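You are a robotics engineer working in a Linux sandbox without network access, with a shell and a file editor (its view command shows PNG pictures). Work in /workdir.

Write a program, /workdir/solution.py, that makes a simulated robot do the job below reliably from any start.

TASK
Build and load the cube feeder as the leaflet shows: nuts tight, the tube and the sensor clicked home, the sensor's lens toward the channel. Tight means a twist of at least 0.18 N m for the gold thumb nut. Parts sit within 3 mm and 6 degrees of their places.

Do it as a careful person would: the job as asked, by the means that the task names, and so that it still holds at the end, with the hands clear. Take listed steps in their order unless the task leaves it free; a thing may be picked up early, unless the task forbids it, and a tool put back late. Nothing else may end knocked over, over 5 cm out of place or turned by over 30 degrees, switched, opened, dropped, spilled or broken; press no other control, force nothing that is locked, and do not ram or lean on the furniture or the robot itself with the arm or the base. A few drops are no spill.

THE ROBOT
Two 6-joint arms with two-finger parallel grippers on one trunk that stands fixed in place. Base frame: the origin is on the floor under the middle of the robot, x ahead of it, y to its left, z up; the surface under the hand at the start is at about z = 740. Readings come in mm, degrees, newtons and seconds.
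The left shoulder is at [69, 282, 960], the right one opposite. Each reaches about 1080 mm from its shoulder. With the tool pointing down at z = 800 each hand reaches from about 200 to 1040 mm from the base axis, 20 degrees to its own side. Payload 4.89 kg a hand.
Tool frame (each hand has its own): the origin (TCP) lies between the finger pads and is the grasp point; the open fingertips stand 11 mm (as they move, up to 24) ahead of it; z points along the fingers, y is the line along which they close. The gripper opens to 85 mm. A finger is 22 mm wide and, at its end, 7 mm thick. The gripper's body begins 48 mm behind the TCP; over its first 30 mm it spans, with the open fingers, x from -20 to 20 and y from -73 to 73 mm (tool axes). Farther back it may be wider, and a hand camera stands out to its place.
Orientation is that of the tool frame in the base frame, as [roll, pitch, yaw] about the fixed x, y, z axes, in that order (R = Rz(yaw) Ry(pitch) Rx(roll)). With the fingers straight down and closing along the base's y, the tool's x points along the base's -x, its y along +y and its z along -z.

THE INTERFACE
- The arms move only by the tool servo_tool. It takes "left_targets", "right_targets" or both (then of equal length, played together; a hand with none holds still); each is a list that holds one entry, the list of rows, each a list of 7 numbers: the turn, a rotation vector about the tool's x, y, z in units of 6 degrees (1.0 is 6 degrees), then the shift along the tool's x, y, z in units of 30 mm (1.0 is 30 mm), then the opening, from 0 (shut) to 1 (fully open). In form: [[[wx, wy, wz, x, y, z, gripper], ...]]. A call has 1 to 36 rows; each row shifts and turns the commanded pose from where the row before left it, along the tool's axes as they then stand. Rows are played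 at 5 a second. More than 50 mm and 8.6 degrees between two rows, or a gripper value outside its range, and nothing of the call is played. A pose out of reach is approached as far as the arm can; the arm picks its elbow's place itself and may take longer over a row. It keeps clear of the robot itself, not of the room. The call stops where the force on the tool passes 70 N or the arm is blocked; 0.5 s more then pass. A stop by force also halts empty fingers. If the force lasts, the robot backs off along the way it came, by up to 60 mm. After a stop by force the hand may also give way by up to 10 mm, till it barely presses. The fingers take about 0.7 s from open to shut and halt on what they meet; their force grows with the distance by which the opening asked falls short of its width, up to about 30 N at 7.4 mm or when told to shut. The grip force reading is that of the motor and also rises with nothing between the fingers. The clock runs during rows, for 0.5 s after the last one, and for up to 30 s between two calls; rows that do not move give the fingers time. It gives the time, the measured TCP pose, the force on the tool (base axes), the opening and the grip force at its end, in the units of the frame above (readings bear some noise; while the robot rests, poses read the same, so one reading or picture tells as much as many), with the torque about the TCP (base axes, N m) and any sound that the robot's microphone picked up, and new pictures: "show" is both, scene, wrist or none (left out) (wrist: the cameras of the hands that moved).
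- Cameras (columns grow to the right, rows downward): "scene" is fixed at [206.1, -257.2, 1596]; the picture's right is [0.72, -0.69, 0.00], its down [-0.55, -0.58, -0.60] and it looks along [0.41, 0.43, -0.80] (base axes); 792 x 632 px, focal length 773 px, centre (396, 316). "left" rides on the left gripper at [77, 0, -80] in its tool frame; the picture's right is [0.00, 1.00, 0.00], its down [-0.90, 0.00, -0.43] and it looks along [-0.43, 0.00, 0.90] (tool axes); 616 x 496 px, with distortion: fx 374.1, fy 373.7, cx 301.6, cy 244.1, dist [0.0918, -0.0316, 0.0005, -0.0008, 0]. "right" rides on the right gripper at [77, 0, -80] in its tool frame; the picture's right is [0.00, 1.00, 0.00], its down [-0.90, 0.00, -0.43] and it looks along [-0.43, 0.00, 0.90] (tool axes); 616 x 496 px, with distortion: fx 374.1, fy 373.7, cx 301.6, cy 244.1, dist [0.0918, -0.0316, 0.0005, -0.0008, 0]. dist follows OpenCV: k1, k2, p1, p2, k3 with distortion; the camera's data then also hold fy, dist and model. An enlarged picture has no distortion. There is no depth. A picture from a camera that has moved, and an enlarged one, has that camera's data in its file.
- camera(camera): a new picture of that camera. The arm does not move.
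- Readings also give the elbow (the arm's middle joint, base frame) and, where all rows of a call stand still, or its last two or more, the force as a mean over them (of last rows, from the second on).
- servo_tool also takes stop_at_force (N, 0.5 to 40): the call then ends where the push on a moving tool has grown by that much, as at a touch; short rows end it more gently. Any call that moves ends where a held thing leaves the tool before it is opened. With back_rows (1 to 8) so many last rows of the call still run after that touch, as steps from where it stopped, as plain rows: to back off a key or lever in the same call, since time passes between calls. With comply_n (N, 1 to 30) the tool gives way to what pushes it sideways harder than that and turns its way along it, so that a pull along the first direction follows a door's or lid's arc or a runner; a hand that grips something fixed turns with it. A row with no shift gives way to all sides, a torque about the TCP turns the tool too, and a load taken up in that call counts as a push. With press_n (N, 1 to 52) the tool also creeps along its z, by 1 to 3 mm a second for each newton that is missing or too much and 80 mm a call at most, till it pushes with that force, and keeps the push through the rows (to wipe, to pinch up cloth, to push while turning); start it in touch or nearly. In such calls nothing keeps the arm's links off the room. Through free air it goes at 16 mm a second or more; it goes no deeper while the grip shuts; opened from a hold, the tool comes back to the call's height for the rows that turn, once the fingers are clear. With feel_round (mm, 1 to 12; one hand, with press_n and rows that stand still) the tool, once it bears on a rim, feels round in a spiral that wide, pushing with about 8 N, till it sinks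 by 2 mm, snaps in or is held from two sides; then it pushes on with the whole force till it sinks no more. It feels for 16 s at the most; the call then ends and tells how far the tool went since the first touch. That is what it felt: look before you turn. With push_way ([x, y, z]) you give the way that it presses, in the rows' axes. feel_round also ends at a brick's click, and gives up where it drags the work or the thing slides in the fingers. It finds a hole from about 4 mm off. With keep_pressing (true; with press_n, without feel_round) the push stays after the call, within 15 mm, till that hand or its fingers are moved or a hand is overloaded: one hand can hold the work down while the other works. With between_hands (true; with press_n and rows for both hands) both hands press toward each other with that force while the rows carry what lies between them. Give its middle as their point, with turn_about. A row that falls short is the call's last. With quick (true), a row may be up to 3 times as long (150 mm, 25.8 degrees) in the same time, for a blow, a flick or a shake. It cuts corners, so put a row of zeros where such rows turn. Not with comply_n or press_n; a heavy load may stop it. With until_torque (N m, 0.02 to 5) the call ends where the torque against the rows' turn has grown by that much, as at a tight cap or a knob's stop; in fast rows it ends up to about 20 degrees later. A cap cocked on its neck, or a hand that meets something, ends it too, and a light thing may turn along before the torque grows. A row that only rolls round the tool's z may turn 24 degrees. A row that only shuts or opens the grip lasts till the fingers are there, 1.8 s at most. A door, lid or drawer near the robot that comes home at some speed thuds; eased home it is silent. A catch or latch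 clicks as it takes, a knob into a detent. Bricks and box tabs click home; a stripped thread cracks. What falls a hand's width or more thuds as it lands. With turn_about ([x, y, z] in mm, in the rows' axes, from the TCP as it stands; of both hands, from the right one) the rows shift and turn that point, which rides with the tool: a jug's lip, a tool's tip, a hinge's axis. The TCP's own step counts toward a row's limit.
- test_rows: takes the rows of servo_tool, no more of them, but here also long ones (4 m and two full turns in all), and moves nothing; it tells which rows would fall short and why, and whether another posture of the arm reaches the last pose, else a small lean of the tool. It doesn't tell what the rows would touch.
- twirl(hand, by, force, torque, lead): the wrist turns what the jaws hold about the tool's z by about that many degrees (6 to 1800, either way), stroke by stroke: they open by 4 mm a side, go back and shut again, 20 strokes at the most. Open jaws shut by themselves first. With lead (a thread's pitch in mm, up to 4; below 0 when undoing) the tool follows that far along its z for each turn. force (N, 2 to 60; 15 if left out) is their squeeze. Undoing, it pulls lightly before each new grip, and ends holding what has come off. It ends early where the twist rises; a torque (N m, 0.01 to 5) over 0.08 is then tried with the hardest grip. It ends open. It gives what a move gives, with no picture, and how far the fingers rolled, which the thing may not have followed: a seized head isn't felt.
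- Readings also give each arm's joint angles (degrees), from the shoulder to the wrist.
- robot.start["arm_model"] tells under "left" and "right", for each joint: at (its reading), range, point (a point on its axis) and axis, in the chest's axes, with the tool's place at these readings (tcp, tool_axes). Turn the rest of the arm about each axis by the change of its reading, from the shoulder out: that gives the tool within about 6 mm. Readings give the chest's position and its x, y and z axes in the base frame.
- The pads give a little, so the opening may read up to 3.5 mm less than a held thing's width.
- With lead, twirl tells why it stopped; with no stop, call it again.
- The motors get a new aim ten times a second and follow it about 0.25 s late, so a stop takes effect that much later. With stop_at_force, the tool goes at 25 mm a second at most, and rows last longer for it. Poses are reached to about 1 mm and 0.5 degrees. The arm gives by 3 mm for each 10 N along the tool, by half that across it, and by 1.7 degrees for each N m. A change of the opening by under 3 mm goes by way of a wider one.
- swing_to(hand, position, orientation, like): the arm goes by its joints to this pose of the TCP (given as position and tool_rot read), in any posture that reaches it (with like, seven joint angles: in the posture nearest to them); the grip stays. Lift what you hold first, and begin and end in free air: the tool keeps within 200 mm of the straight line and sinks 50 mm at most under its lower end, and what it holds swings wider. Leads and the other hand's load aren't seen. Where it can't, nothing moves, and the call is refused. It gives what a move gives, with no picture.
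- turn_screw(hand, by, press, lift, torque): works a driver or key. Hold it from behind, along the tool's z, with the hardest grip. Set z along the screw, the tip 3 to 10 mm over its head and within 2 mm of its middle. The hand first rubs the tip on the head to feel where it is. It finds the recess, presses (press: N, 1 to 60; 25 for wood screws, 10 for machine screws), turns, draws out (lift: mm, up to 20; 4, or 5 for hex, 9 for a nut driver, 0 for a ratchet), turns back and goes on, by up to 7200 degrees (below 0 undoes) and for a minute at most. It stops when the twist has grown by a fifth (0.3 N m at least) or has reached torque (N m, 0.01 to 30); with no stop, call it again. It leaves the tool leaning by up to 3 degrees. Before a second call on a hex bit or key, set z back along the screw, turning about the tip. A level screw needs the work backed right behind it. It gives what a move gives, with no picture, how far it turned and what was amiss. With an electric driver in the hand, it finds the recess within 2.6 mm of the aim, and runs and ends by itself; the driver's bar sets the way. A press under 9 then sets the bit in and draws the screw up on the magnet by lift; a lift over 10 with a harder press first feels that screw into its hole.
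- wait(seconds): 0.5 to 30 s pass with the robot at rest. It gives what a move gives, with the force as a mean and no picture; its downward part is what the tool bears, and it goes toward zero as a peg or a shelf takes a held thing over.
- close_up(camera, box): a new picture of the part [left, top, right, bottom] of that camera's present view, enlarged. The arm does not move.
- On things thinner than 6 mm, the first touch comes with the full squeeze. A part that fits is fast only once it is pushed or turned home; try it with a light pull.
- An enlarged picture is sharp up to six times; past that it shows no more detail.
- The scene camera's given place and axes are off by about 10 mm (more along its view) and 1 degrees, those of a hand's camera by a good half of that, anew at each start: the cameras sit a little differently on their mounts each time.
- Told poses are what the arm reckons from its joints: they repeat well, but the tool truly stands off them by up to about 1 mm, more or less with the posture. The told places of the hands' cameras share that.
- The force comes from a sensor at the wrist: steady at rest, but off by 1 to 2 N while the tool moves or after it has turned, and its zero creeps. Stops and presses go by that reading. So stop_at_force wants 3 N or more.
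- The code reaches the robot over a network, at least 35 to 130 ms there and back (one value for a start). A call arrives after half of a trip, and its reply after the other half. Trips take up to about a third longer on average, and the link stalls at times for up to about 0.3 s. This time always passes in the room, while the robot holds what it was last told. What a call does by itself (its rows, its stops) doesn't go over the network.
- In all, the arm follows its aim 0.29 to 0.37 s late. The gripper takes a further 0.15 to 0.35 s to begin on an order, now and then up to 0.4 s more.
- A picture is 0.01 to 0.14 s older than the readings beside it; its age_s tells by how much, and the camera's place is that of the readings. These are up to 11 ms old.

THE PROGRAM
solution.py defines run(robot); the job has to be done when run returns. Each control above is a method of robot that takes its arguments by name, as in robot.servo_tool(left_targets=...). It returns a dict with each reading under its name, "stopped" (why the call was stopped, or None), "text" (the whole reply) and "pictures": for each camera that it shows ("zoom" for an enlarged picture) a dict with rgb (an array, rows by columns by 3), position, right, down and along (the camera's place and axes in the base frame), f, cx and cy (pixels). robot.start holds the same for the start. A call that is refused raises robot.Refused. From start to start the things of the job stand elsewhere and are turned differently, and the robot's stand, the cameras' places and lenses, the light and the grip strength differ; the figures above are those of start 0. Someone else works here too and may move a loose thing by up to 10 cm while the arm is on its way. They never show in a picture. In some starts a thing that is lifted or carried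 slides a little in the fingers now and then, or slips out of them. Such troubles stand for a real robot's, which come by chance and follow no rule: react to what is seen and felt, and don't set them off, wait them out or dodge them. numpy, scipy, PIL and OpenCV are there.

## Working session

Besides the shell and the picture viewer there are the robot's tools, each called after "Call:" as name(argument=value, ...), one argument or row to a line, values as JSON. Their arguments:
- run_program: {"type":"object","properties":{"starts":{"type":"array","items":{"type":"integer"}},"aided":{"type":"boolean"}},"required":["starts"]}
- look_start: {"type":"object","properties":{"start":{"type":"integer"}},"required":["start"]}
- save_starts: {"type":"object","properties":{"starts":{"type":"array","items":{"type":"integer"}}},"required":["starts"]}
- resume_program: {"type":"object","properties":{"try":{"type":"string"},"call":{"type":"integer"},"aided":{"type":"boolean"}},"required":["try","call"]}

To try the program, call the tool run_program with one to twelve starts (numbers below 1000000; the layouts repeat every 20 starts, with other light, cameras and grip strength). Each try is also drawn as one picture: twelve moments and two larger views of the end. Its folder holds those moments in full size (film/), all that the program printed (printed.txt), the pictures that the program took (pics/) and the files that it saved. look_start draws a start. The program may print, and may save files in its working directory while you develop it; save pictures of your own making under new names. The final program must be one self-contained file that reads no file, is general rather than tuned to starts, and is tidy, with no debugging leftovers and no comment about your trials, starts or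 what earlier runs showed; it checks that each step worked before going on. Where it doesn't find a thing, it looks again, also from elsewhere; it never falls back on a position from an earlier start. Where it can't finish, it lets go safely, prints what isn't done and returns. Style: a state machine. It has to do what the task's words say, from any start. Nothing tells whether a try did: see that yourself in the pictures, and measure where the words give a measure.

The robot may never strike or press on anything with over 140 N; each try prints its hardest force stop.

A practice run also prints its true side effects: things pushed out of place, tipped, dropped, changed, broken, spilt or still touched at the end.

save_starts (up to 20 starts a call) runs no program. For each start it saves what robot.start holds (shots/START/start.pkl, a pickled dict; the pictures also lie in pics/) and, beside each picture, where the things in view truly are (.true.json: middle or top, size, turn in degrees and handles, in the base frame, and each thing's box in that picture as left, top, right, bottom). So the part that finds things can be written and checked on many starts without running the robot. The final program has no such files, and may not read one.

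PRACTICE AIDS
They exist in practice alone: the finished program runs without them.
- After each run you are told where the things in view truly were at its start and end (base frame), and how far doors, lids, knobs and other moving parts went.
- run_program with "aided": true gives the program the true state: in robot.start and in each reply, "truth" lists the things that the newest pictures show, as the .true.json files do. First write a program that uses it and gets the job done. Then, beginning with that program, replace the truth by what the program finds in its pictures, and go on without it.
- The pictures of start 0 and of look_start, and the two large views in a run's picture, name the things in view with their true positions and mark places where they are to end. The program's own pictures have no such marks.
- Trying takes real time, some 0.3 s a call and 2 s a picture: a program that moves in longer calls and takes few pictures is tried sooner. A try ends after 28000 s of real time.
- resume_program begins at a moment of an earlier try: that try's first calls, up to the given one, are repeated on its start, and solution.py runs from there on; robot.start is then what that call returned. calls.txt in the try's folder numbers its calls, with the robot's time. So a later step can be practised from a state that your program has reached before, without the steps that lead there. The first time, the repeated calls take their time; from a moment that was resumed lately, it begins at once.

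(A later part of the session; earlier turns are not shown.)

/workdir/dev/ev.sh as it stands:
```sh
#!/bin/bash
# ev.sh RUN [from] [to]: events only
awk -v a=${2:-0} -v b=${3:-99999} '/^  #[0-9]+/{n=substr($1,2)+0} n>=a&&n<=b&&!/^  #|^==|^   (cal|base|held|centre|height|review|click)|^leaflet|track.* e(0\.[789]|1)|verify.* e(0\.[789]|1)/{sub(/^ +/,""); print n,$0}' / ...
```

View /workdir/pics/a.png

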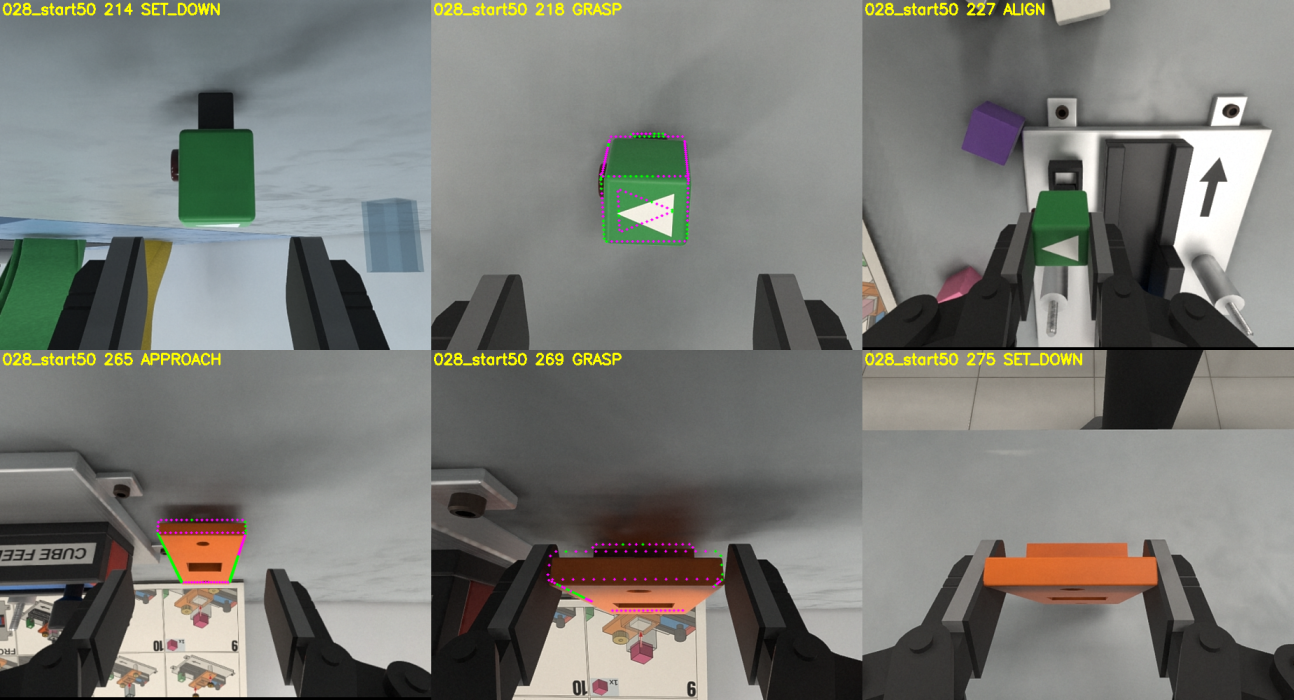

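```bash
cd /workdir; f() { dev/ev.sh $1 $2 $3 | grep -vE "(located|verify|seen).* e0\.[0-4]" | head -$4; }; echo 52; f 028_start52 520 590 16; grep -B2 -m1 "APPROACH: the move fell" runs/028_start52/trace.txt | cut -c1-330;  echo 54; f 028_start54 60 170 16; echo 56; f 028_start56 120 200 14; grep "70 N\|force on the tool pass" runs/028_start56/trace.txt | cut -c1-250;  echo 57;  f 028_start57 793 1000 24
```

```text
52
528 CARRY: the fingers are empty
531 verify tube [696 10 820] y0.1 L0.5 e0.51 c0.00 [ 0.67 0.08 -3.19] [-0.5 0.1 -0. ] [0.51, 0.32, 0.38]
537 VERIFY: the tube is not at its seat
544 seen tube [ 629 -165 771] y76 L0.0 e0.63 c0.74 0.53
553 clue [ 629 -172 768] 3
553 located tube [ 627 -179 757] y-10 L90 e0.99 c0.96 9.48 740
553 plan left pitch 50 leans 40 50 flaw 2.1 w 34 o 43 to 0 relay 
556 track tube [ 626 -178 757] y-10 L90 e0.65 c0.48 [-1.15 1.21 0. ]
556 GRASP: the tube is no longer where it was
560 seen tube [ 625 -179 757] y169 L90 e0.96 c0.94 1.0
560 plan right pitch 90 leans 10 10 flaw 0.0 w 62 o 85 to 90 relay [ 5. -1. 30]
578 seen tube [437 172 757] y48 L90 e0.94 c0.92 1.0
578 plan right pitch 40 leans 50 40 flaw 0.0 w 34 o 58 to 0 relay 
582 APPROACH: the move fell short
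584 RECOVER: the move fell short
586 RECOVER: the move fell short
  #581 servo r n20  t1622 p[396.2, 211.0, 837.1] r[-177.1, -48.1, -46.4] f[1.5, 0.3, -1.5] tz-0.09 w57.7 g0 right hand out of reach, approached as far as the arm can: row 17 (row 17: the arm would meet the other arm; short by 2.0 mm and 3.0 degrees)
  #582 servo r n3  t1623 p[396.4, 211.0, 837.0] r[-177.0, -48.1, -46.4] f[1.7, 0.2, -1.4] tz-0.11 w57.7 g0 right hand out of reach, approached as far as the arm can: row 1 (row 1: the arm would meet the other arm; short by 31.0 mm and 4.0 degrees)
APPROACH: the move fell short
54
63 seen bridge [451 152 750] y18 L0.0 e0.88 c0.96 1.0
66 plan left pitch 0 leans 0 0 flaw 0.0 w 18 o 42 to 0 
73 track pusher [658 231 764] y-116 L0.0 e0.69 c0.98 [-0.27 0.01 0. ]
79 CARRY: the fingers are empty
82 verify pusher [638 58 797] y-89 L4.6 e0.54 c0.00 [-0.54 -4.49 15] [4.6 0.5 0.2] [0.14, 0.33, 0.54, 0.49, 0.
88 VERIFY: the pusher is not at its seat
91 seen pusher [778 115 752] y51 L90 e0.84 c0.97 1.0
98 clue [778 115 752] 3
98 located pusher [779 114 751] y51 L89 e0.82 c0.92 20 738
98 plan left pitch 90 leans 0 0 flaw 0.9 w 24 o 48 to 90 relay 
114 seen pusher [ 476 -181 752] y134 L90 e0.88 c0.98 0.84
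114 plan left pitch 90 leans 0 0 flaw 0.9 w 24 o 48 to 90 relay 
131 seen pusher [ 478 -183 752] y135 L90 e0.86 c0.99 0.82
131 plan left pitch 90 leans 0 0 flaw 0.9 w 24 o 48 to 90 relay 
138 track pusher [ 477 -183 752] y135 L90 e0.68 c0.98 [-0.71 0.39 0. ]
148 seen pusher [ 478 -182 752] y134 L90 e0.88 c0.99 0.84
56
120 done: pusher in the channel
123 plan left pitch 50 leans 40 50 flaw 0.1 w 22 o 46 to 0 relay 
140 seen sensor [460 175 762] y90 L0.0 e0.88 c0.91 1.0
140 plan left pitch 0 leans 0 0 flaw 0.0 w 24 o 48 to 0 
153 CARRY: the fingers are empty
162 VERIFY: the sensor is not at its seat
165 seen sensor [849 112 751] y6.7 L90 e0.73 c0.91 0.98
172 clue [849 112 751] 3
172 located sensor [850 112 750] y19 L89 e0.85 c0.92 7.03 739
172 plan right pitch 50 leans 39 50 flaw 1.6 w 24 o 48 to 0 relay 
180 GRASP: the fingers met something
190 clue [843 112 758 ] 3
190 located sensor [850 112 750] y-92 L89 e0.72 c0.89 7.21 739
190 plan right pitch 50 leans 40 50 flaw 1.6 w 24 o 48 to 0 relay 
  #234 servo r n9 {'stop_at_force': 6} t628 p[835.5, 110.5, 772.3] r[179.9, -39.6, 6.4] f[-1.4, -0.5, 1.0] tz0.00 w48.4 g0 stops so far: 1, the hardest at 70 N | stopped in row 9 (right hand): the force on the tool passed its limit at 70 N (the readi
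  #235 servo r n6  t630 p[800.3, 107.0, 814.4] r[179.9, -39.6, 6.4] f[-0.2, -0.5, -0.3] tz0.05 w48.4 g0 stops so far: 1, the hardest at 70 N
  #236 servo r n36  t638 p[480.5, -479.4, 1060.5] r[180.0, 0.0, -180.0] f[-2.7, -3.3, 1.0] tz-0.06 w48.4 g0 stops so far: 1, the hardest at 70 N
  #237 servo r n1  t639 p[480.5, -479.2, 1060.6] r[180.0, 0.0, -179.9] f[-2.3, -3.3, 0.9] tz-0.07 w48.4 g0 stops so far: 1, the hardest at 70 N
  #238 servo l n16  t643 p[778.5, 113.2, 974.9] r[-179.9, -9.6, 180.0] f[-3.3, -2.1, -1.8] tz-0.10 w84.9 g0 stops so far: 1, the hardest at 70 N
  #240 servo l n17  t647 p[835.7, 99.3, 886.4] r[180.0, 15.0, -104.9] f[-0.1, -1.0, -0.1] tz0.01 w84.9 g0 stops so far: 1, the hardest at 70 N
  #242 servo l n27  t654 p[842.4, 126.9, 886.7] r[-180.0, 15.2, 104.8] f[-6.4, -2.2, -3.3] tz0.15 w84.9 g0 stops so far: 1, the hardest at 70 N
  #244 servo l n16  t658 p[816.9, 116.7, 885.2] r[179.9, 20.0, 179.8] f[-3.4, -1.7, -2.1] tz0.03 w84.9 g0 stops so far: 1, the hardest at 70 N
  #246 servo l n18  t692 p[479.1, 478.9, 1060.2] r[179.7, 0.0, 179.9] f[-2.8, -1.3, -1.3] tz-0.07 w84.9 g0 stops so far: 1, the hardest at 70 N
  #247 servo r n36  t700 p[804.8, 106.6, 811.5] r[179.4, -40.0, 7.0] f[0.7, -0.1, 0.4] tz0.02 w48.4 g0 stops so far: 1, the hardest at 70 N
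  #248 servo r n2  t702 p[804.7, 106.6, 811.5] r[179.4, -39.9, 7.0] f[0.1, 0.4, 0.4] tz-0.03 w48.4 g0 stops so far: 1, the hardest at 70 N
  #251 servo r n3  t704 p[812.6, 108.8, 798.2] r[179.4, -39.9, 7.0] f[0.0, 0.1, 0.2] tz0.01 w48.4 g0 stops so far: 1, the hardest at 70 N
  #252 servo r n9 {'stop_at_force': 6} t706 p[835.0, 111.0, 772.1] r[179.4, -39.9, 6.9] f[0.4, -0.2, 1.1] tz0.02 w48.4 g0 stops so far: 1, the hardest at 70 N | stopped in row 9 (right hand): the force on the tool changed by as much as was asked; the
  #253 servo r n6  t708 p[800.1, 107.7, 814.0] r[179.5, -40.0, 6.9] f[0.5, -0.4, -0.8] tz0.01 w48.4 g0 stops so far: 1, the hardest at 70 N
  #254 servo r n36  t716 p[479.7, -479.8, 1060.4] r[179.9, 0.0, 179.9] f[-2.6, -2.6, 1.3] tz-0.09 w48.4 g0 stops so far: 1, the hardest at 70 N
  #255 servo r n1  t717 p[479.8, -479.7, 1060.4] r[179.9, 0.0, 180.0] f[-2.9, -3.2, 1.5] tz-0.09 w48.4 g0 stops so far: 1, the hardest at 70 N
  #256 servo l n16  t721 p[777.6, 114.1, 973.5] r[179.8, -9.8, 179.9] f[-3.0, -1.8, -1.4] tz-0.11 w84.9 g0 stops so far: 1, the hardest at 70 N
  #258 servo l n17  t726 p[836.0, 99.0, 886.8] r[179.9, 15.3, -105.0] f[-0.6, -0.1, 0.4] tz-0.03 w84.9 g0 stops so far: 1, the hardest at 70 N
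  #260 servo l n27  t732 p[842.9, 127.1, 887.7] r[-179.9, 15.1, 105.2] f[-6.7, -2.5, -3.2] tz0.16 w84.9 g0 stops so far: 1, the hardest at 70 N
  #262 servo l n16  t736 p[817.8, 116.0, 885.7] r[180.0, 20.1, -180.0] f[-3.5, -2.2, -1.9] tz0.06 w84.9 g0 stops so far: 1, the hardest at 70 N
  #264 servo l n18  t771 p[480.9, 480.6, 1059.3] r[179.9, 0.3, 179.7] f[-3.8, -1.5, -1.1] tz-0.06 w84.9 g0 stops so far: 1, the hardest at 70 N
  #265 servo r n36  t779 p[803.5, 105.7, 810.9] r[-179.9, -40.1, 6.3] f[0.6, -0.1, -0.1] tz0.00 w48.4 g0 stops so far: 1, the hardest at 70 N
  #266 servo r n2  t780 p[803.6, 105.7, 810.7] r[-179.9, -40.1, 6.3] f[1.1, -0.1, -0.6] tz0.01 w48.4 g0 stops so far: 1, the hardest at 70 N
  #269 servo r n3  t782 p[813.6, 108.9, 799.6] r[-179.9, -40.1, 6.3] f[0.4, 0.1, -0.4] tz-0.03 w48.4 g0 stops so far: 1, the hardest at 70 N
  #270 servo r n9 {'stop_at_force': 6} t784 p[835.5, 111.1, 772.3] r[-179.9, -40.1, 6.2] f[-0.5, -0.6, 1.4] tz0.04 w48.4 g0 stops so far: 1, the hardest at 70 N | stopped in row 9 (right hand): the force on the tool changed by as much as was asked; t
  #271 servo r n6  t786 p[800.5, 107.6, 814.7] r[-179.9, -40.1, 6.3] f[-0.1, 0.7, 0.0] tz-0.08 w48.4 g0 stops so far: 1, the hardest at 70 N
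  #272 servo r n36  t794 p[480.3, -479.6, 1059.2] r[179.9, -0.2, 180.0] f[-2.6, -4.3, 2.2] tz-0.07 w48.4 g0 stops so far: 1, the hardest at 70 N
  #273 servo r n1  t795 p[480.5, -479.5, 1059.1] r[180.0, -0.2, -179.9] f[-2.7, -3.8, 1.6] tz-0.07 w48.4 g0 stops so far: 1, the hardest at 70 N
  #274 servo l n16  t799 p[777.2, 113.0, 974.8] r[179.8, -9.5, 179.6] f[-3.2, -1.6, -1.4] tz-0.10 w84.9 g0 stops so far: 1, the hardest at 70 N
  #276 servo l n17  t804 p[836.8, 99.4, 886.8] r[-179.8, 15.0, -105.1] f[-0.6, -1.0, 1.3] tz-0.02 w84.9 g0 stops so far: 1, the hardest at 70 N
  #278 servo l n27  t810 p[843.4, 126.9, 887.1] r[179.7, 14.9, 104.8] f[-6.7, -3.4, -3.5] tz0.16 w84.9 g0 stops so far: 1, the hardest at 70 N
  #280 servo l n16  t814 p[818.0, 116.3, 885.4] r[-179.8, 19.8, -179.8] f[-3.3, -2.4, -1.5] tz0.07 w84.9 g0 stops so far: 1, the hardest at 70 N
  #282 servo l n18  t849 p[479.5, 480.1, 1060.0] r[-179.8, 0.3, 179.8] f[-3.0, -2.0, -1.6] tz-0.06 w84.9 g0 stops so far: 1, the hardest at 70 N
  #283 servo r n36  t857 p[804.4, 107.4, 813.5] r[179.9, -40.1, 6.4] f[0.5, 0.0, 0.7] tz0.02 w48.4 g0 stops so far: 1, the hardest at 70 N
  #284 servo r n2  t858 p[804.3, 107.3, 813.5] r[179.9, -40.1, 6.4] f[0.5, 0.2, 1.2] tz-0.01 w48.4 g0 stops so far: 1, the hardest at 70 N
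  #287 servo r n3  t860 p[812.7, 107.9, 799.3] r[179.9, -40.0, 6.4] f[-0.2, -0.3, 1.1] tz0.02 w48.4 g0 stops so far: 1, the hardest at 70 N
  #288 servo r n9 {'stop_at_force': 6} t862 p[835.2, 110.8, 772.2] r[-179.9, -40.2, 6.4] f[-1.1, -0.3, 0.5] tz-0.01 w48.4 g0 stops so far: 1, the hardest at 70 N | stopped in row 9 (right hand): the force on the tool changed by as much as was asked; 
  #289 servo r n6  t864 p[800.2, 107.3, 813.8] r[-179.9, -40.1, 6.4] f[0.9, 0.3, -0.8] tz-0.02 w48.4 g0 stops so far: 1, the hardest at 70 N
  #290 servo r n36  t872 p[479.2, -478.8, 1061.6] r[-180.0, -0.1, 179.7] f[-2.9, -3.4, 0.8] tz-0.06 w48.4 g0 stops so far: 1, the hardest at 70 N
  #291 servo r n1  t873 p[479.3, -478.6, 1061.6] r[-180.0, -0.2, 179.7] f[-2.9, -3.4, 0.5] tz-0.06 w48.4 g0 stops so far: 1, the hardest at 70 N
  #292 servo l n16  t877 p[777.8, 112.8, 975.7] r[180.0, -9.5, -180.0] f[-4.0, -1.4, -1.7] tz-0.09 w84.9 g0 stops so far: 1, the hardest at 70 N
  #294 servo l n17  t882 p[835.7, 99.5, 886.8] r[-179.8, 15.1, -105.2] f[-1.1, -0.5, 1.2] tz-0.04 w84.9 g0 stops so far: 1, the hardest at 70 N
  #296 servo l n27  t888 p[843.0, 127.2, 886.9] r[179.8, 14.9, 104.9] f[-6.6, -3.1, -3.3] tz0.16 w84.9 g0 stops so far: 1, the hardest at 70 N
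  #298 servo l n16  t892 p[817.3, 115.8, 885.5] r[-179.9, 20.1, 179.9] f[-3.4, -2.2, -1.6] tz0.06 w84.9 g0 stops so far: 1, the hardest at 70 N
  #300 servo l n18  t927 p[480.2, 480.6, 1059.0] r[-179.8, 0.1, 179.7] f[-3.7, -1.6, -1.7] tz-0.05 w84.9 g0 stops so far: 1, the hardest at 70 N
  #301 servo r n36  t935 p[802.3, 109.3, 811.9] r[179.0, -40.0, 7.2] f[0.2, 0.1, -0.5] tz0.01 w48.4 g0 stops so far: 1, the hardest at 70 N
  #302 servo r n1  t936 p[802.3, 109.3, 812.1] r[178.9, -40.0, 7.2] f[0.6, 0.6, -0.2] tz-0.04 w48.4 g0 stops so far: 1, the hardest at 70 N
  #305 servo r n3  t938 p[812.9, 108.7, 798.8] r[179.0, -40.0, 7.2] f[0.4, 0.1, -0.6] tz0.01 w48.4 g0 stops so far: 1, the hardest at 70 N
  #306 servo r n9 {'stop_at_force': 6} t940 p[834.8, 110.9, 772.1] r[179.0, -40.0, 7.2] f[-0.4, 0.1, 0.5] tz-0.03 w48.0 g0 stops so far: 2, the hardest at 70 N | stopped in row 9 (right hand): the force on the tool passed its limit at 70 N (the readi
  #307 servo r n6  t942 p[799.9, 107.5, 815.0] r[178.9, -40.0, 7.2] f[0.0, 0.0, -0.4] tz0.01 w48.4 g0 stops so far: 2, the hardest at 70 N
  #308 servo r n36  t950 p[479.6, -480.1, 1060.9] r[180.0, -0.1, -180.0] f[-2.7, -3.6, 1.3] tz-0.05 w48.4 g0 stops so far: 2, the hardest at 70 N
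  #309 servo r n1  t951 p[479.8, -479.9, 1060.8] r[180.0, -0.1, -180.0] f[-3.0, -3.5, 1.5] tz-0.06 w48.4 g0 stops so far: 2, the hardest at 70 N
  #310 servo l n16  t955 p[777.0, 112.6, 975.3] r[-179.9, -9.4, 179.6] f[-3.7, -1.8, -2.0] tz-0.11 w84.9 g0 stops so far: 2, the hardest at 70 N
  #312 servo l n16  t959 p[835.6, 99.2, 886.7] r[179.9, 15.0, -105.1] f[-1.0, -0.6, 0.4] tz-0.04 w84.9 g0 stops so far: 2, the hardest at 70 N
  #314 servo l n27  t966 p[842.8, 127.1, 885.7] r[-179.7, 15.1, 105.2] f[-6.7, -2.8, -3.6] tz0.16 w84.9 g0 stops so far: 2, the hardest at 70 N
  #316 servo l n16  t970 p[817.8, 115.3, 884.8] r[-179.7, 19.9, -180.0] f[-3.8, -1.4, -1.9] tz0.01 w84.9 g0 stops so far: 2, the hardest at 70 N
  #318 servo l n18  t1004 p[480.3, 480.3, 1061.7] r[179.7, 0.1, 179.7] f[-3.4, -2.3, -1.8] tz-0.07 w84.9 g0 stops so far: 2, the hardest at 70 N
  #319 servo r n36  t1012 p[803.9, 107.3, 810.5] r[179.7, -40.0, 6.6] f[-0.1, 0.9, 0.7] tz-0.07 w48.4 g0 stops so far: 2, the hardest at 70 N
  #320 servo r n2  t1014 p[803.9, 107.3, 810.7] r[179.7, -40.0, 6.6] f[0.1, 0.3, 0.0] tz-0.02 w48.4 g0 stops so far: 2, the hardest at 70 N
  #323 servo r n3  t1016 p[813.5, 108.2, 798.4] r[179.7, -40.0, 6.6] f[-0.1, 0.1, 0.3] tz-0.01 w48.4 g0 stops so far: 2, the hardest at 70 N
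  #324 servo r n9 {'stop_at_force': 6} t1018 p[835.2, 110.9, 772.3] r[179.8, -40.0, 6.6] f[0.0, -0.4, 0.3] tz0.06 w48.4 g0 stops so far: 2, the hardest at 70 N | stopped in row 9 (right hand): the force on the tool changed by as much as was asked; th
  #325 servo r n6  t1020 p[800.4, 107.4, 814.0] r[179.8, -40.0, 6.6] f[0.3, -0.4, 0.0] tz0.05 w48.4 g0 stops so far: 2, the hardest at 70 N
  #326 servo r n36  t1028 p[479.5, -479.9, 1061.2] r[-179.9, -0.1, -179.8] f[-2.6, -4.1, 1.4] tz-0.08 w48.4 g0 stops so far: 2, the hardest at 70 N
  #327 servo r n1  t1029 p[479.7, -479.7, 1061.2] r[-179.9, -0.1, -179.8] f[-2.8, -3.9, 1.2] tz-0.07 w48.4 g0 stops so far: 2, the hardest at 70 N
  #328 servo l n16  t1033 p[777.0, 113.4, 973.8] r[179.8, -9.7, 179.8] f[-3.5, -2.1, -1.7] tz-0.13 w84.9 g0 stops so far: 2, the hardest at 70 N
  #330 servo l n17  t1038 p[836.2, 98.4, 885.9] r[-179.7, 15.2, -105.2] f[-1.0, -0.9, 0.2] tz-0.04 w84.9 g0 stops so far: 2, the hardest at 70 N
  #332 servo l n27  t1044 p[844.2, 126.7, 887.2] r[180.0, 15.0, 104.9] f[-6.5, -2.7, -3.9] tz0.15 w84.9 g0 stops so far: 2, the hardest at 70 N
  #334 servo l n16  t1048 p[818.2, 115.5, 885.0] r[179.8, 19.7, 179.8] f[-3.6, -1.8, -1.8] tz0.03 w84.9 g0 stops so far: 2, the hardest at 70 N
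  #336 servo l n18  t1082 p[480.4, 479.9, 1059.3] r[179.8, 0.2, 179.8] f[-3.3, -1.9, -1.7] tz-0.08 w84.9 g0 stops so far: 2, the hardest at 70 N
  #337 servo r n36  t1090 p[803.6, 106.6, 811.5] r[-179.9, -39.9, 6.4] f[0.5, -0.4, -0.1] tz0.03 w48.4 g0 stops so far: 2, the hardest at 70 N
  #338 servo r n2  t1092 p[803.5, 106.6, 811.6] r[-179.9, -39.8, 6.4] f[0.3, 0.0, 0.1] tz0.00 w48.4 g0 stops so far: 2, the hardest at 70 N
  #341 servo r n3  t1094 p[812.9, 108.0, 799.6] r[-179.9, -39.8, 6.4] f[0.7, 0.6, 0.0] tz-0.05 w48.4 g0 stops so far: 2, the hardest at 70 N
  #342 servo r n9 {'stop_at_force': 6} t1096 p[835.6, 110.3, 772.5] r[-179.9, -39.8, 6.4] f[-1.1, -0.6, -0.8] tz0.04 w48.4 g0 stops so far: 2, the hardest at 70 N | stopped in row 9 (right hand): the force on the tool changed by as much as was asked;
  #343 servo r n6  t1098 p[800.6, 106.2, 814.1] r[-179.9, -39.8, 6.4] f[-0.5, -0.8, 0.1] tz0.06 w48.4 g0 stops so far: 2, the hardest at 70 N
  #344 servo r n36  t1106 p[479.7, -479.9, 1059.5] r[-179.9, 0.1, -180.0] f[-3.0, -4.3, 1.2] tz-0.07 w48.4 g0 stops so far: 2, the hardest at 70 N
  #345 servo r n1  t1107 p[479.8, -479.8, 1059.5] r[-179.9, 0.1, -179.9] f[-3.8, -4.0, 1.1] tz-0.06 w48.4 g0 stops so far: 2, the hardest at 70 N
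  #346 servo l n16  t1111 p[777.2, 113.8, 973.8] r[179.8, -9.5, 179.9] f[-3.5, -2.3, -1.9] tz-0.13 w84.9 g0 stops so far: 2, the hardest at 70 N
  #348 servo l n17  t1116 p[836.3, 98.7, 886.7] r[179.9, 15.0, -105.2] f[-0.8, -1.0, 0.1] tz-0.03 w84.9 g0 stops so far: 2, the hardest at 70 N
  #350 servo l n27  t1122 p[843.1, 127.1, 887.0] r[-180.0, 15.0, 104.9] f[-6.6, -3.8, -4.4] tz0.15 w84.9 g0 stops so far: 2, the hardest at 70 N
< truncated lines 132-381 >
...tops so far: 2, the hardest at 70 N
  #793 servo l n3  t2258 p[633.9, -23.4, 814.4] r[179.8, 0.0, 127.9] f[-1.9, -0.6, -1.5] tz-0.04 w49.3 g0 stops so far: 2, the hardest at 70 N
  #794 servo l n9 {'stop_at_force': 6} t2260 p[633.4, -24.0, 775.4] r[-179.8, 0.0, 128.3] f[0.3, -0.5, -0.1] tz0.00 w49.3 g0 stops so far: 2, the hardest at 70 N
  #796 servo l n1  t2262 p[633.4, -24.0, 775.6] r[-179.8, 0.0, 128.3] f[0.3, -0.4, 0.4] tz-0.01 w24.8 g36 stops so far: 2, the hardest at 70 N
  #797 servo l n6 {'stop_at_force': 12} t2264 p[633.4, -23.9, 801.3] r[-179.8, 0.0, 128.3] f[-0.3, 0.5, -0.8] tz-0.01 w24.8 g36 stops so far: 2, the hardest at 70 N
  #799 servo l n12  t2268 p[731.9, 94.1, 904.8] r[-179.8, -0.1, 173.8] f[1.8, 1.0, 0.7] tz0.02 w30.7 g0 heard: thud | stops so far: 2, the hardest at 70 N
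  #800 servo l n1  t2269 p[731.9, 94.0, 904.8] r[-179.8, -0.1, 173.8] f[1.5, 0.9, 0.9] tz0.02 w0.0 g29 stops so far: 2, the hardest at 70 N
  #801 servo l n5  t2272 p[731.9, 94.0, 904.8] r[-179.8, -0.1, 173.8] f[1.6, 1.3, 1.0] tz0.01 w9.9 g0 stops so far: 2, the hardest at 70 N
  #802 servo l n6  t2274 p[731.4, 94.1, 959.6] r[-179.8, -0.1, 173.8] f[1.3, 1.7, 0.6] tz0.01 w9.9 g0 stops so far: 2, the hardest at 70 N
  #803 servo l n7  t2277 p[798.2, 107.8, 943.2] r[-180.0, -15.0, 173.8] f[1.3, 1.9, 0.9] tz0.09 w85.2 g0 stops so far: 2, the hardest at 70 N
  #806 servo l n14  t2281 p[773.6, 154.9, 943.6] r[179.9, -15.6, -126.2] f[4.2, 2.2, 2.7] tz-0.02 w85.2 g0 stops so far: 2, the hardest at 70 N
  #809 servo l n23  t2287 p[770.2, 62.2, 942.5] r[179.9, -15.4, 113.8] f[0.1, 0.5, -0.5] tz-0.01 w85.2 g0 stops so far: 2, the hardest at 70 N
  #812 servo l n14  t2291 p[718.1, 97.8, 983.2] r[179.9, 0.3, -179.9] f[1.8, 1.9, 1.7] tz0.01 w85.2 g0 stops so far: 2, the hardest at 70 N
  #814 servo l n15  t2295 p[731.3, 102.4, 983.1] r[179.9, -5.0, -109.9] f[4.2, 1.6, 2.9] tz0.03 w85.2 g0 stops so far: 2, the hardest at 70 N
  #816 servo l n26  t2301 p[737.2, 87.8, 983.2] r[-179.9, -5.2, 110.2] f[-1.2, -0.1, -0.6] tz-0.03 w85.2 g0 stops so far: 2, the hardest at 70 N
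  #818 servo l n15  t2306 p[778.4, 113.6, 974.3] r[-180.0, -9.9, -179.9] f[1.8, 2.2, 1.3] tz0.07 w85.2 g0 stops so far: 2, the hardest at 70 N
  #820 servo l n17  t2310 p[697.3, 56.1, 892.1] r[-180.0, 15.0, -104.9] f[4.6, 2.3, 4.0] tz0.22 w85.2 g0 stops so far: 2, the hardest at 70 N
  #822 servo l n27  t2316 p[705.2, 83.4, 891.2] r[180.0, 15.1, 105.1] f[-1.7, -0.1, -0.6] tz0.04 w85.2 g0 stops so far: 2, the hardest at 70 N
  #824 servo l n16  t2320 p[679.8, 72.7, 890.3] r[-179.8, 20.1, -180.0] f[1.2, 1.0, 1.8] tz-0.01 w85.2 g0 stops so far: 2, the hardest at 70 N
  #826 servo l n17  t2338 p[479.7, 479.4, 1060.3] r[-179.9, 0.0, 180.0] f[1.4, 1.3, 1.8] tz0.03 w85.2 g0 stops so far: 2, the hardest at 70 N
  #827 servo r n1  t2340 p[480.7, -480.2, 1059.6] r[-180.0, 0.0, -179.7] f[0.1, -0.9, -1.1] tz-0.01 w0.0 g27 stops so far: 2, the hardest at 70 N
  #828 servo r n23  t2346 p[702.3, 69.9, 826.0] r[180.0, 0.2, -89.7] f[2.2, 1.3, -1.7] tz0.01 w0.0 g26 stops so far: 2, the hardest at 70 N
  #829 servo r n15 {'stop_at_force': 4} t2349 p[703.3, 69.4, 799.5] r[180.0, 0.2, -89.7] f[-0.1, -0.1, 0.6] tz0.01 w0.0 g26 stops so far: 2, the hardest at 70 N
  #830 servo r n6 {'press_n': 5} t2351 p[703.5, 69.6, 798.7] r[180.0, 0.1, -89.7] f[-1.4, -1.3, 6.4] tz0.02 w0.0 g26 stops so far: 2, the hardest at 70 N
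  #831 servo r n17 {'press_n': 5} t2356 p[696.2, 41.6, 798.7] r[-179.9, 0.3, -89.7] f[0.9, 1.6, 5.2] tz0.01 w0.0 g26 stops so far: 2, the hardest at 70 N
  #832 servo r n6  t2358 p[695.6, 41.2, 851.5] r[-180.0, 0.2, -89.6] f[-0.2, 0.1, -0.1] tz-0.01 w0.0 g26 stops so far: 2, the hardest at 70 N
  #833 servo r n19  t2362 p[693.3, 65.0, 982.7] r[-179.8, -0.2, 179.8] f[-1.6, -1.7, 0.5] tz-0.05 w85.2 g0 stops so far: 2, the hardest at 70 N
  #835 servo r n15  t2366 p[715.8, 78.2, 982.8] r[-179.7, -5.1, -110.3] f[0.0, -0.4, 0.1] tz-0.01 w85.2 g0 stops so far: 2, the hardest at 70 N
  #837 servo r n26  t2372 p[700.9, 61.4, 982.7] r[-179.8, -5.2, 110.0] f[-3.4, -3.1, 0.4] tz-0.15 w85.2 g0 stops so far: 2, the hardest at 70 N
  #839 servo r n17  t2377 p[477.9, -479.1, 1060.3] r[-179.9, 0.1, 179.9] f[-1.6, -1.9, -0.1] tz-0.05 w85.2 g0 stops so far: 2, the hardest at 70 N
  #840 servo l n16  t2381 p[778.6, 114.5, 973.6] r[180.0, -9.8, -179.8] f[1.3, 1.6, 2.1] tz0.06 w85.2 g0 stops so far: 2, the hardest at 70 N
  #842 servo l n17  t2385 p[689.4, 32.1, 892.2] r[179.8, 15.0, -105.2] f[4.9, 2.5, 3.6] tz0.23 w85.2 g0 stops so far: 2, the hardest at 70 N
  #844 servo l n27  t2392 p[696.7, 58.8, 892.1] r[179.9, 14.8, 105.0] f[-1.5, -0.4, -1.0] tz0.03 w85.2 g0 stops so far: 2, the hardest at 70 N
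  #846 servo l n16  t2396 p[671.6, 47.8, 891.4] r[-179.9, 19.9, -179.9] f[1.5, 0.9, 1.4] tz-0.01 w85.2 g0 stops so far: 2, the hardest at 70 N
  #848 servo l n9  t2410 p[696.6, 44.5, 840.8] r[179.5, 0.5, -171.1] f[1.9, 1.4, 1.6] tz0.04 w34.4 g0 stops so far: 2, the hardest at 70 N
  #851 servo l n3  t2412 p[697.1, 44.4, 824.2] r[179.5, 0.5, -171.1] f[1.5, 2.2, 1.6] tz0.03 w34.4 g0 stops so far: 2, the hardest at 70 N
  #852 servo l n9 {'stop_at_force': 6} t2415 p[697.6, 45.1, 785.9] r[179.4, 0.5, -170.6] f[1.0, -0.8, 0.4] tz0.00 w34.4 g0 stops so far: 2, the hardest at 70 N
  #854 servo l n1  t2417 p[697.6, 45.2, 785.9] r[179.4, 0.5, -170.6] f[0.7, -0.4, 0.3] tz0.00 w24.8 g36 stops so far: 2, the hardest at 70 N
  #855 servo l n6 {'stop_at_force': 12} t2419 p[697.3, 45.2, 811.0] r[179.4, 0.5, -170.6] f[0.0, -0.7, -0.4] tz-0.01 w24.8 g36 stops so far: 2, the hardest at 70 N
  #857 servo l n9  t2422 p[745.2, 110.2, 904.5] r[179.9, 0.0, -179.7] f[-1.4, 0.4, -0.9] tz-0.01 w24.8 g35 stops so far: 2, the hardest at 70 N
  #860 servo l n4  t2424 p[745.2, 109.9, 893.6] r[179.9, 0.0, -179.7] f[-0.6, -0.3, -0.5] tz0.01 w24.8 g36 stops so far: 2, the hardest at 70 N
  #861 servo l n10 {'stop_at_force': 5.0} t2427 p[745.4, 110.1, 880.3] r[179.9, 0.0, -179.7] f[0.2, 0.3, -0.2] tz0.01 w24.8 g36 stops so far: 2, the hardest at 70 N
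  #864 servo l n5  t2430 p[745.4, 110.1, 880.4] r[179.9, 0.0, -179.7] f[0.0, 0.6, -0.4] tz0.00 w34.7 g0 stops so far: 2, the hardest at 70 N
  #865 servo l n6  t2432 p[745.2, 110.2, 935.2] r[179.9, 0.0, -179.7] f[0.4, 0.7, -1.0] tz-0.01 w34.7 g0 stops so far: 2, the hardest at 70 N
  #866 servo l n7  t2434 p[798.3, 113.8, 942.7] r[-179.8, -15.5, -179.8] f[0.3, 0.3, -0.2] tz0.00 w85.2 g0 stops so far: 2, the hardest at 70 N
  #869 servo l n5  t2436 p[779.1, 113.3, 974.0] r[-180.0, -10.1, 179.7] f[0.4, 0.1, -0.6] tz-0.01 w85.2 g0 stops so far: 2, the hardest at 70 N
  #872 servo l n19  t2441 p[742.4, 67.0, 949.0] r[179.9, 39.9, -89.9] f[3.1, 1.4, 2.4] tz0.35 w85.2 g0 stops so far: 2, the hardest at 70 N
  #875 servo l n35  t2450 p[697.7, 66.1, 792.3] r[-179.8, -54.8, 89.8] f[-2.3, 0.0, -1.7] tz-0.32 w85.2 g0 stops so far: 2, the hardest at 70 N
  #877 servo l n12 {'stop_at_force': 3} t2453 p[698.2, 66.1, 773.4] r[-179.9, -54.8, 89.9] f[0.2, -0.4, 1.0] tz0.07 w85.2 g0 stops so far: 2, the hardest at 70 N | stopped in row 12 (left hand): the force on the tool changed by as much as was asked; 
  #878 servo l n22 {'press_n': 3} t2458 p[698.1, 81.7, 773.0] r[179.8, -54.8, 90.1] f[-0.5, -1.0, 3.3] tz0.00 w85.2 g1 stops so far: 2, the hardest at 70 N
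  #879 servo l n10  t2461 p[698.0, 65.9, 792.4] r[-179.8, -54.8, 89.8] f[0.6, -0.5, -0.5] tz0.07 w85.2 g0 stops so far: 2, the hardest at 70 N
  #880 servo l n35  t2469 p[741.7, 67.9, 947.7] r[179.6, 40.4, -90.1] f[5.1, 1.3, 4.3] tz0.59 w85.2 g0 stops so far: 2, the hardest at 70 N
  #883 servo l n22  t2475 p[479.4, 478.9, 1060.4] r[179.9, 0.0, 180.0] f[2.3, 0.4, 0.9] tz0.04 w85.2 g0 stops so far: 2, the hardest at 70 N
  #884 servo r n21  t2480 p[845.2, -12.3, 846.9] r[-180.0, 14.9, -174.0] f[-1.7, -2.4, 0.9] tz0.07 w40.0 g0 stops so far: 2, the hardest at 70 N
  #887 servo r n3  t2482 p[848.2, -13.0, 831.0] r[-180.0, 14.9, -174.0] f[-2.3, -1.6, 0.2] tz0.02 w40.0 g0 stops so far: 2, the hardest at 70 N
  #888 servo r n9 {'stop_at_force': 6} t2484 p[857.7, -12.0, 794.3] r[-180.0, 14.8, -174.0] f[0.2, -0.3, 0.4] tz0.01 w40.0 g0 stops so far: 2, the hardest at 70 N
  #890 servo r n1  t2486 p[857.7, -12.0, 794.4] r[-180.0, 14.9, -174.0] f[1.0, -0.3, 0.3] tz0.00 w15.5 g35 stops so far: 2, the hardest at 70 N
  #891 servo r n6 {'stop_at_force': 12} t2488 p[857.6, -12.1, 819.2] r[-180.0, 14.8, -174.0] f[-0.2, 0.3, -0.8] tz-0.02 w15.5 g36 stops so far: 2, the hardest at 70 N
  #893 servo r n13  t2492 p[741.9, 107.7, 922.2] r[-179.9, 14.9, -134.2] f[0.8, 0.8, -0.1] tz0.02 w21.7 g0 stops so far: 2, the hardest at 70 N
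  #894 servo r n1  t2493 p[741.9, 107.7, 922.2] r[-179.9, 14.9, -134.2] f[0.6, 1.0, -0.5] tz0.00 w0.0 g29 stops so far: 2, the hardest at 70 N
  #895 servo r n5  t2496 p[741.9, 107.7, 922.2] r[-179.9, 14.9, -134.2] f[0.2, 1.3, -0.1] tz0.00 w9.9 g0 stops so far: 2, the hardest at 70 N
  #896 servo r n6  t2498 p[732.6, 96.9, 975.6] r[-179.9, 14.9, -134.2] f[0.9, 1.4, -0.1] tz-0.01 w9.9 g0 stops so far: 2, the hardest at 70 N
  #897 servo r n5  t2501 p[756.5, 113.1, 956.7] r[179.9, 10.1, -134.3] f[0.1, 1.1, 0.1] tz-0.01 w85.2 g0 stops so far: 2, the hardest at 70 N
  #900 servo r n14  t2505 p[748.6, 121.3, 956.4] r[-179.9, 10.2, -74.3] f[1.7, 1.8, 0.2] tz0.10 w85.2 g0 stops so far: 2, the hardest at 70 N
  #903 servo r n23  t2511 p[753.1, 101.3, 957.0] r[-179.7, 10.0, 165.8] f[-0.4, -0.6, -0.5] tz-0.01 w85.2 g0 stops so far: 2, the hardest at 70 N
  #906 servo r n6  t2514 p[732.9, 102.1, 983.0] r[179.8, -0.1, -179.9] f[0.4, 0.1, -1.0] tz-0.01 w85.2 g0 stops so far: 2, the hardest at 70 N
  #909 servo r n15  t2519 p[740.5, 98.5, 983.0] r[179.8, -5.0, 110.1] f[-1.3, -1.0, -0.2] tz-0.07 w85.2 g0 stops so far: 2, the hardest at 70 N
  #913 servo r n28  t2527 p[836.7, -45.1, 880.2] r[-179.9, 15.1, -105.1] f[0.6, 1.2, 0.4] tz0.03 w85.2 g0 stops so far: 2, the hardest at 70 N
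  #915 servo r n27  t2534 p[823.6, -17.6, 880.4] r[-179.8, 15.1, 105.3] f[-1.8, -1.5, -0.6] tz0.04 w85.2 g0 stops so far: 2, the hardest at 70 N
  #917 servo r n16  t2538 p[808.5, -35.6, 878.6] r[-179.9, 19.9, -179.8] f[-0.6, -0.5, 0.5] tz0.04 w85.2 g0 stops so far: 2, the hardest at 70 N
  #919 servo r n18  t2564 p[856.3, -86.0, 809.8] r[179.4, -40.2, 112.5] f[-0.2, -0.9, -0.6] tz-0.11 w39.7 g0 stops so far: 2, the hardest at 70 N
  #922 servo r n3  t2566 p[851.6, -76.9, 796.5] r[179.4, -40.2, 111.5] f[-0.6, -1.6, -0.3] tz-0.15 w39.7 g0 stops so far: 2, the hardest at 70 N
  #923 servo r n9 {'stop_at_force': 6} t2568 p[843.1, -54.4, 767.1] r[179.4, -40.1, 111.5] f[0.0, 0.2, -0.3] tz-0.02 w39.7 g0 stops so far: 2, the hardest at 70 N
  #925 servo r n1  t2570 p[842.5, -53.8, 767.5] r[179.3, -40.2, 111.0] f[0.6, 0.3, 0.0] tz0.05 w15.5 g36 stops so far: 2, the hardest at 70 N
  #926 servo r n6 {'stop_at_force': 12} t2572 p[842.5, -53.8, 791.6] r[179.4, -40.1, 111.0] f[-0.8, -0.4, -2.0] tz-0.10 w15.5 g36 stops so far: 2, the hardest at 70 N
  #928 servo r n26  t2579 p[449.0, -10.4, 812.9] r[-179.4, 49.5, -133.7] f[-1.5, 1.5, 1.2] tz-0.14 w15.5 g36 stops so far: 2, the hardest at 70 N
  #930 servo r n4  t2581 p[449.6, -9.3, 796.6] r[179.8, 49.9, -134.8] f[-1.5, 1.4, 1.0] tz-0.15 w15.5 g36 stops so far: 2, the hardest at 70 N
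  #931 servo r n13 {'stop_at_force': 4} t2584 p[449.8, -8.9, 789.1] r[179.7, 50.0, -134.9] f[0.2, -0.2, 0.2] tz0.03 w15.5 g36 stops so far: 2, the hardest at 70 N | stopped in row 11 (right hand): the force on the tool changed by as much as was asked
  #932 servo r n5  t2586 p[449.8, -9.0, 789.1] r[179.7, 49.9, -134.9] f[0.1, 0.1, 0.2] tz0.01 w25.7 g0 stops so far: 2, the hardest at 70 N
  #933 servo r n6  t2588 p[420.3, -39.0, 825.2] r[179.7, 50.0, -134.9] f[0.0, 0.0, 0.0] tz-0.03 w25.7 g0 stops so far: 2, the hardest at 70 N
  #936 servo r n19  t2594 p[479.1, -480.6, 1060.1] r[-179.7, -0.1, 179.8] f[1.9, 0.9, -2.2] tz-0.03 w25.7 g0 stops so far: 2, the hardest at 70 N
  #937 servo l n19  t2598 p[462.0, 3.0, 845.3] r[-180.0, -0.2, 136.8] f[0.9, -0.7, -0.4] tz0.01 w40.0 g0 stops so far: 2, the hardest at 70 N
  #940 servo l n3  t2600 p[461.4, 1.9, 830.0] r[-180.0, -0.1, 134.7] f[0.7, -0.6, 0.0] tz0.02 w40.0 g0 stops so far: 2, the hardest at 70 N
  #941 servo l n9 {'stop_at_force': 6} t2603 p[461.3, 1.9, 791.6] r[-180.0, -0.1, 134.7] f[-0.1, 0.1, 0.1] tz0.00 w40.0 g0 stops so far: 2, the hardest at 70 N
  #943 servo l n1  t2605 p[461.4, 1.9, 791.7] r[-180.0, -0.1, 134.7] f[0.5, 0.3, 0.8] tz0.01 w16.1 g35 stops so far: 2, the hardest at 70 N
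  #944 servo l n6 {'stop_at_force': 12} t2607 p[460.9, 2.0, 817.1] r[-180.0, -0.1, 134.7] f[0.2, -0.9, -1.8] tz-0.01 w16.1 g36 stops so far: 2, the hardest at 70 N
  #946 servo l n15  t2611 p[744.7, 109.4, 920.5] r[-179.8, 0.0, 179.4] f[1.5, 0.5, -0.6] tz0.03 w16.1 g36 stops so far: 2, the hardest at 70 N
  #949 servo l n4  t2613 p[745.4, 110.1, 909.7] r[-179.8, 0.0, -179.6] f[1.7, 0.4, 0.2] tz0.02 w16.1 g36 stops so far: 2, the hardest at 70 N
  #950 servo l n19 {'stop_at_force': 5.0} t2618 p[745.7, 110.2, 884.1] r[-179.8, 0.0, -179.6] f[-0.3, 0.3, 1.8] tz0.00 w16.1 g36 stops so far: 2, the hardest at 70 N
  #951 servo l n5  t2620 p[745.5, 110.1, 882.5] r[-179.8, 0.0, -179.6] f[-0.2, -0.3, -0.4] tz0.00 w26.4 g0 stops so far: 2, the hardest at 70 N
  #952 servo l n6  t2622 p[745.5, 110.3, 937.4] r[-179.8, 0.0, -179.6] f[-0.2, 0.1, -0.5] tz-0.01 w26.4 g0 stops so far: 2, the hardest at 70 N
  #953 servo l n6  t2624 p[755.0, 113.2, 958.0] r[179.8, 9.7, -179.6] f[-0.2, 0.3, -0.6] tz0.00 w85.2 g0 stops so far: 2, the hardest at 70 N
  #956 servo l n7  t2627 p[778.9, 113.0, 974.4] r[-180.0, -9.9, -179.7] f[-0.1, 0.2, -0.4] tz-0.01 w85.2 g0 stops so far: 2, the hardest at 70 N
  #959 servo l n19  t2632 p[741.9, 67.1, 948.3] r[179.9, 40.3, -89.9] f[3.3, 0.3, 2.0] tz0.37 w85.2 g0 stops so far: 2, the hardest at 70 N
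  #962 servo l n22  t2638 p[479.6, 479.6, 1060.9] r[179.9, -0.1, -180.0] f[-0.5, 0.4, -0.3] tz0.00 w85.2 g0 stops so far: 2, the hardest at 70 N
57
793 verify face 0.92
793 done: pink cube in the tube
799 foot 0.60
799 plan left pitch 0 leans 0 0 flaw 0.0 w 16 o 40 to 0 
813 CARRY: the fingers are empty
822 VERIFY: the weight is not at its seat
841 clue [661 23 781] 3
841 located weight [653 0.5 774] y-54 L118 e0.62 c0.90 -1.02 757
841 drag left [ -0. -30 0.] 0
868 clue [644 -0.7 775] 3
868 located weight [653 0.2 774] y-55 L117 e0.53 c0.84 -1.10 757
868 drag left [ -0. -30 0.] 0
897 clue [644 -1. 775] 3
897 located weight [653 0.4 774] y-55 L117 e0.56 c0.87 -0.69 757
897 drag left [ -0. -30 0.] 0
926 clue [644 -3. 775] 3
926 located weight [653 0.4 775] y-55 L117 e0.60 c0.86 -0.40 757
926 drag left [ -0. -30 0.] 0
952 clue [644 -6.8 775 ] 3
952 located weight [644 3.7 772] y-13 L108 e0.64 c0.85 -0.70 757
952 drag right [ -0. -30 0.] 0
976 clue [646 -5.6 775] 3
976 located weight [643 4. 769] y-5.4 L92 e0.56 c0.85 -0.97 757
976 drag right [ -0. -30 0.] 0
```

```bash
cd /workdir; ls; wc -l src/*; ls dev | head -100
```

```text
dev
pics
runs
shots
solution.py
src
src_v1
src_v2
src_v3
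src_v4
src_v5
start0
    91 src/a_geom.py
   153 src/b_shape.py
   192 src/c_parts.py
   228 src/d_view.py
   254 src/e_find.py
    82 src/f_hand.py
   206 src/g_arm.py
   203 src/h_bench.py
   668 src/i_job.py
  2077 total
build.py
c1.py
c2.py
core.py
drops.py
e1.py
e2.py
e3.py
e4.py
e5.py
ed.py
ev.sh
h1.py
h_one.py
h_rock.py
ls.py
ls2.py
m1.pkl
m1.py
m2.py
m3.py
m4.py
pfit.py
rl.py
steps.sh
t1.py
t10.py
t11.py
t2.pkl
t2.py
t20.py
t21.py
t22.py
t23.py
t24.py
t24b.py
t25.py
t26.py
t27.py
t28.py
t29.py
t3.py
t30.py
t31.py
t32.py
t33.py
t34.py
t35.py
t36.py
t4.py
t5.py
t6.pkl
t6.py
t7.py
t8.py
t9.py
t9b.py
tap.py
tr.sh
u.py
x_drop.py
x_slip.py
xlib.py
```

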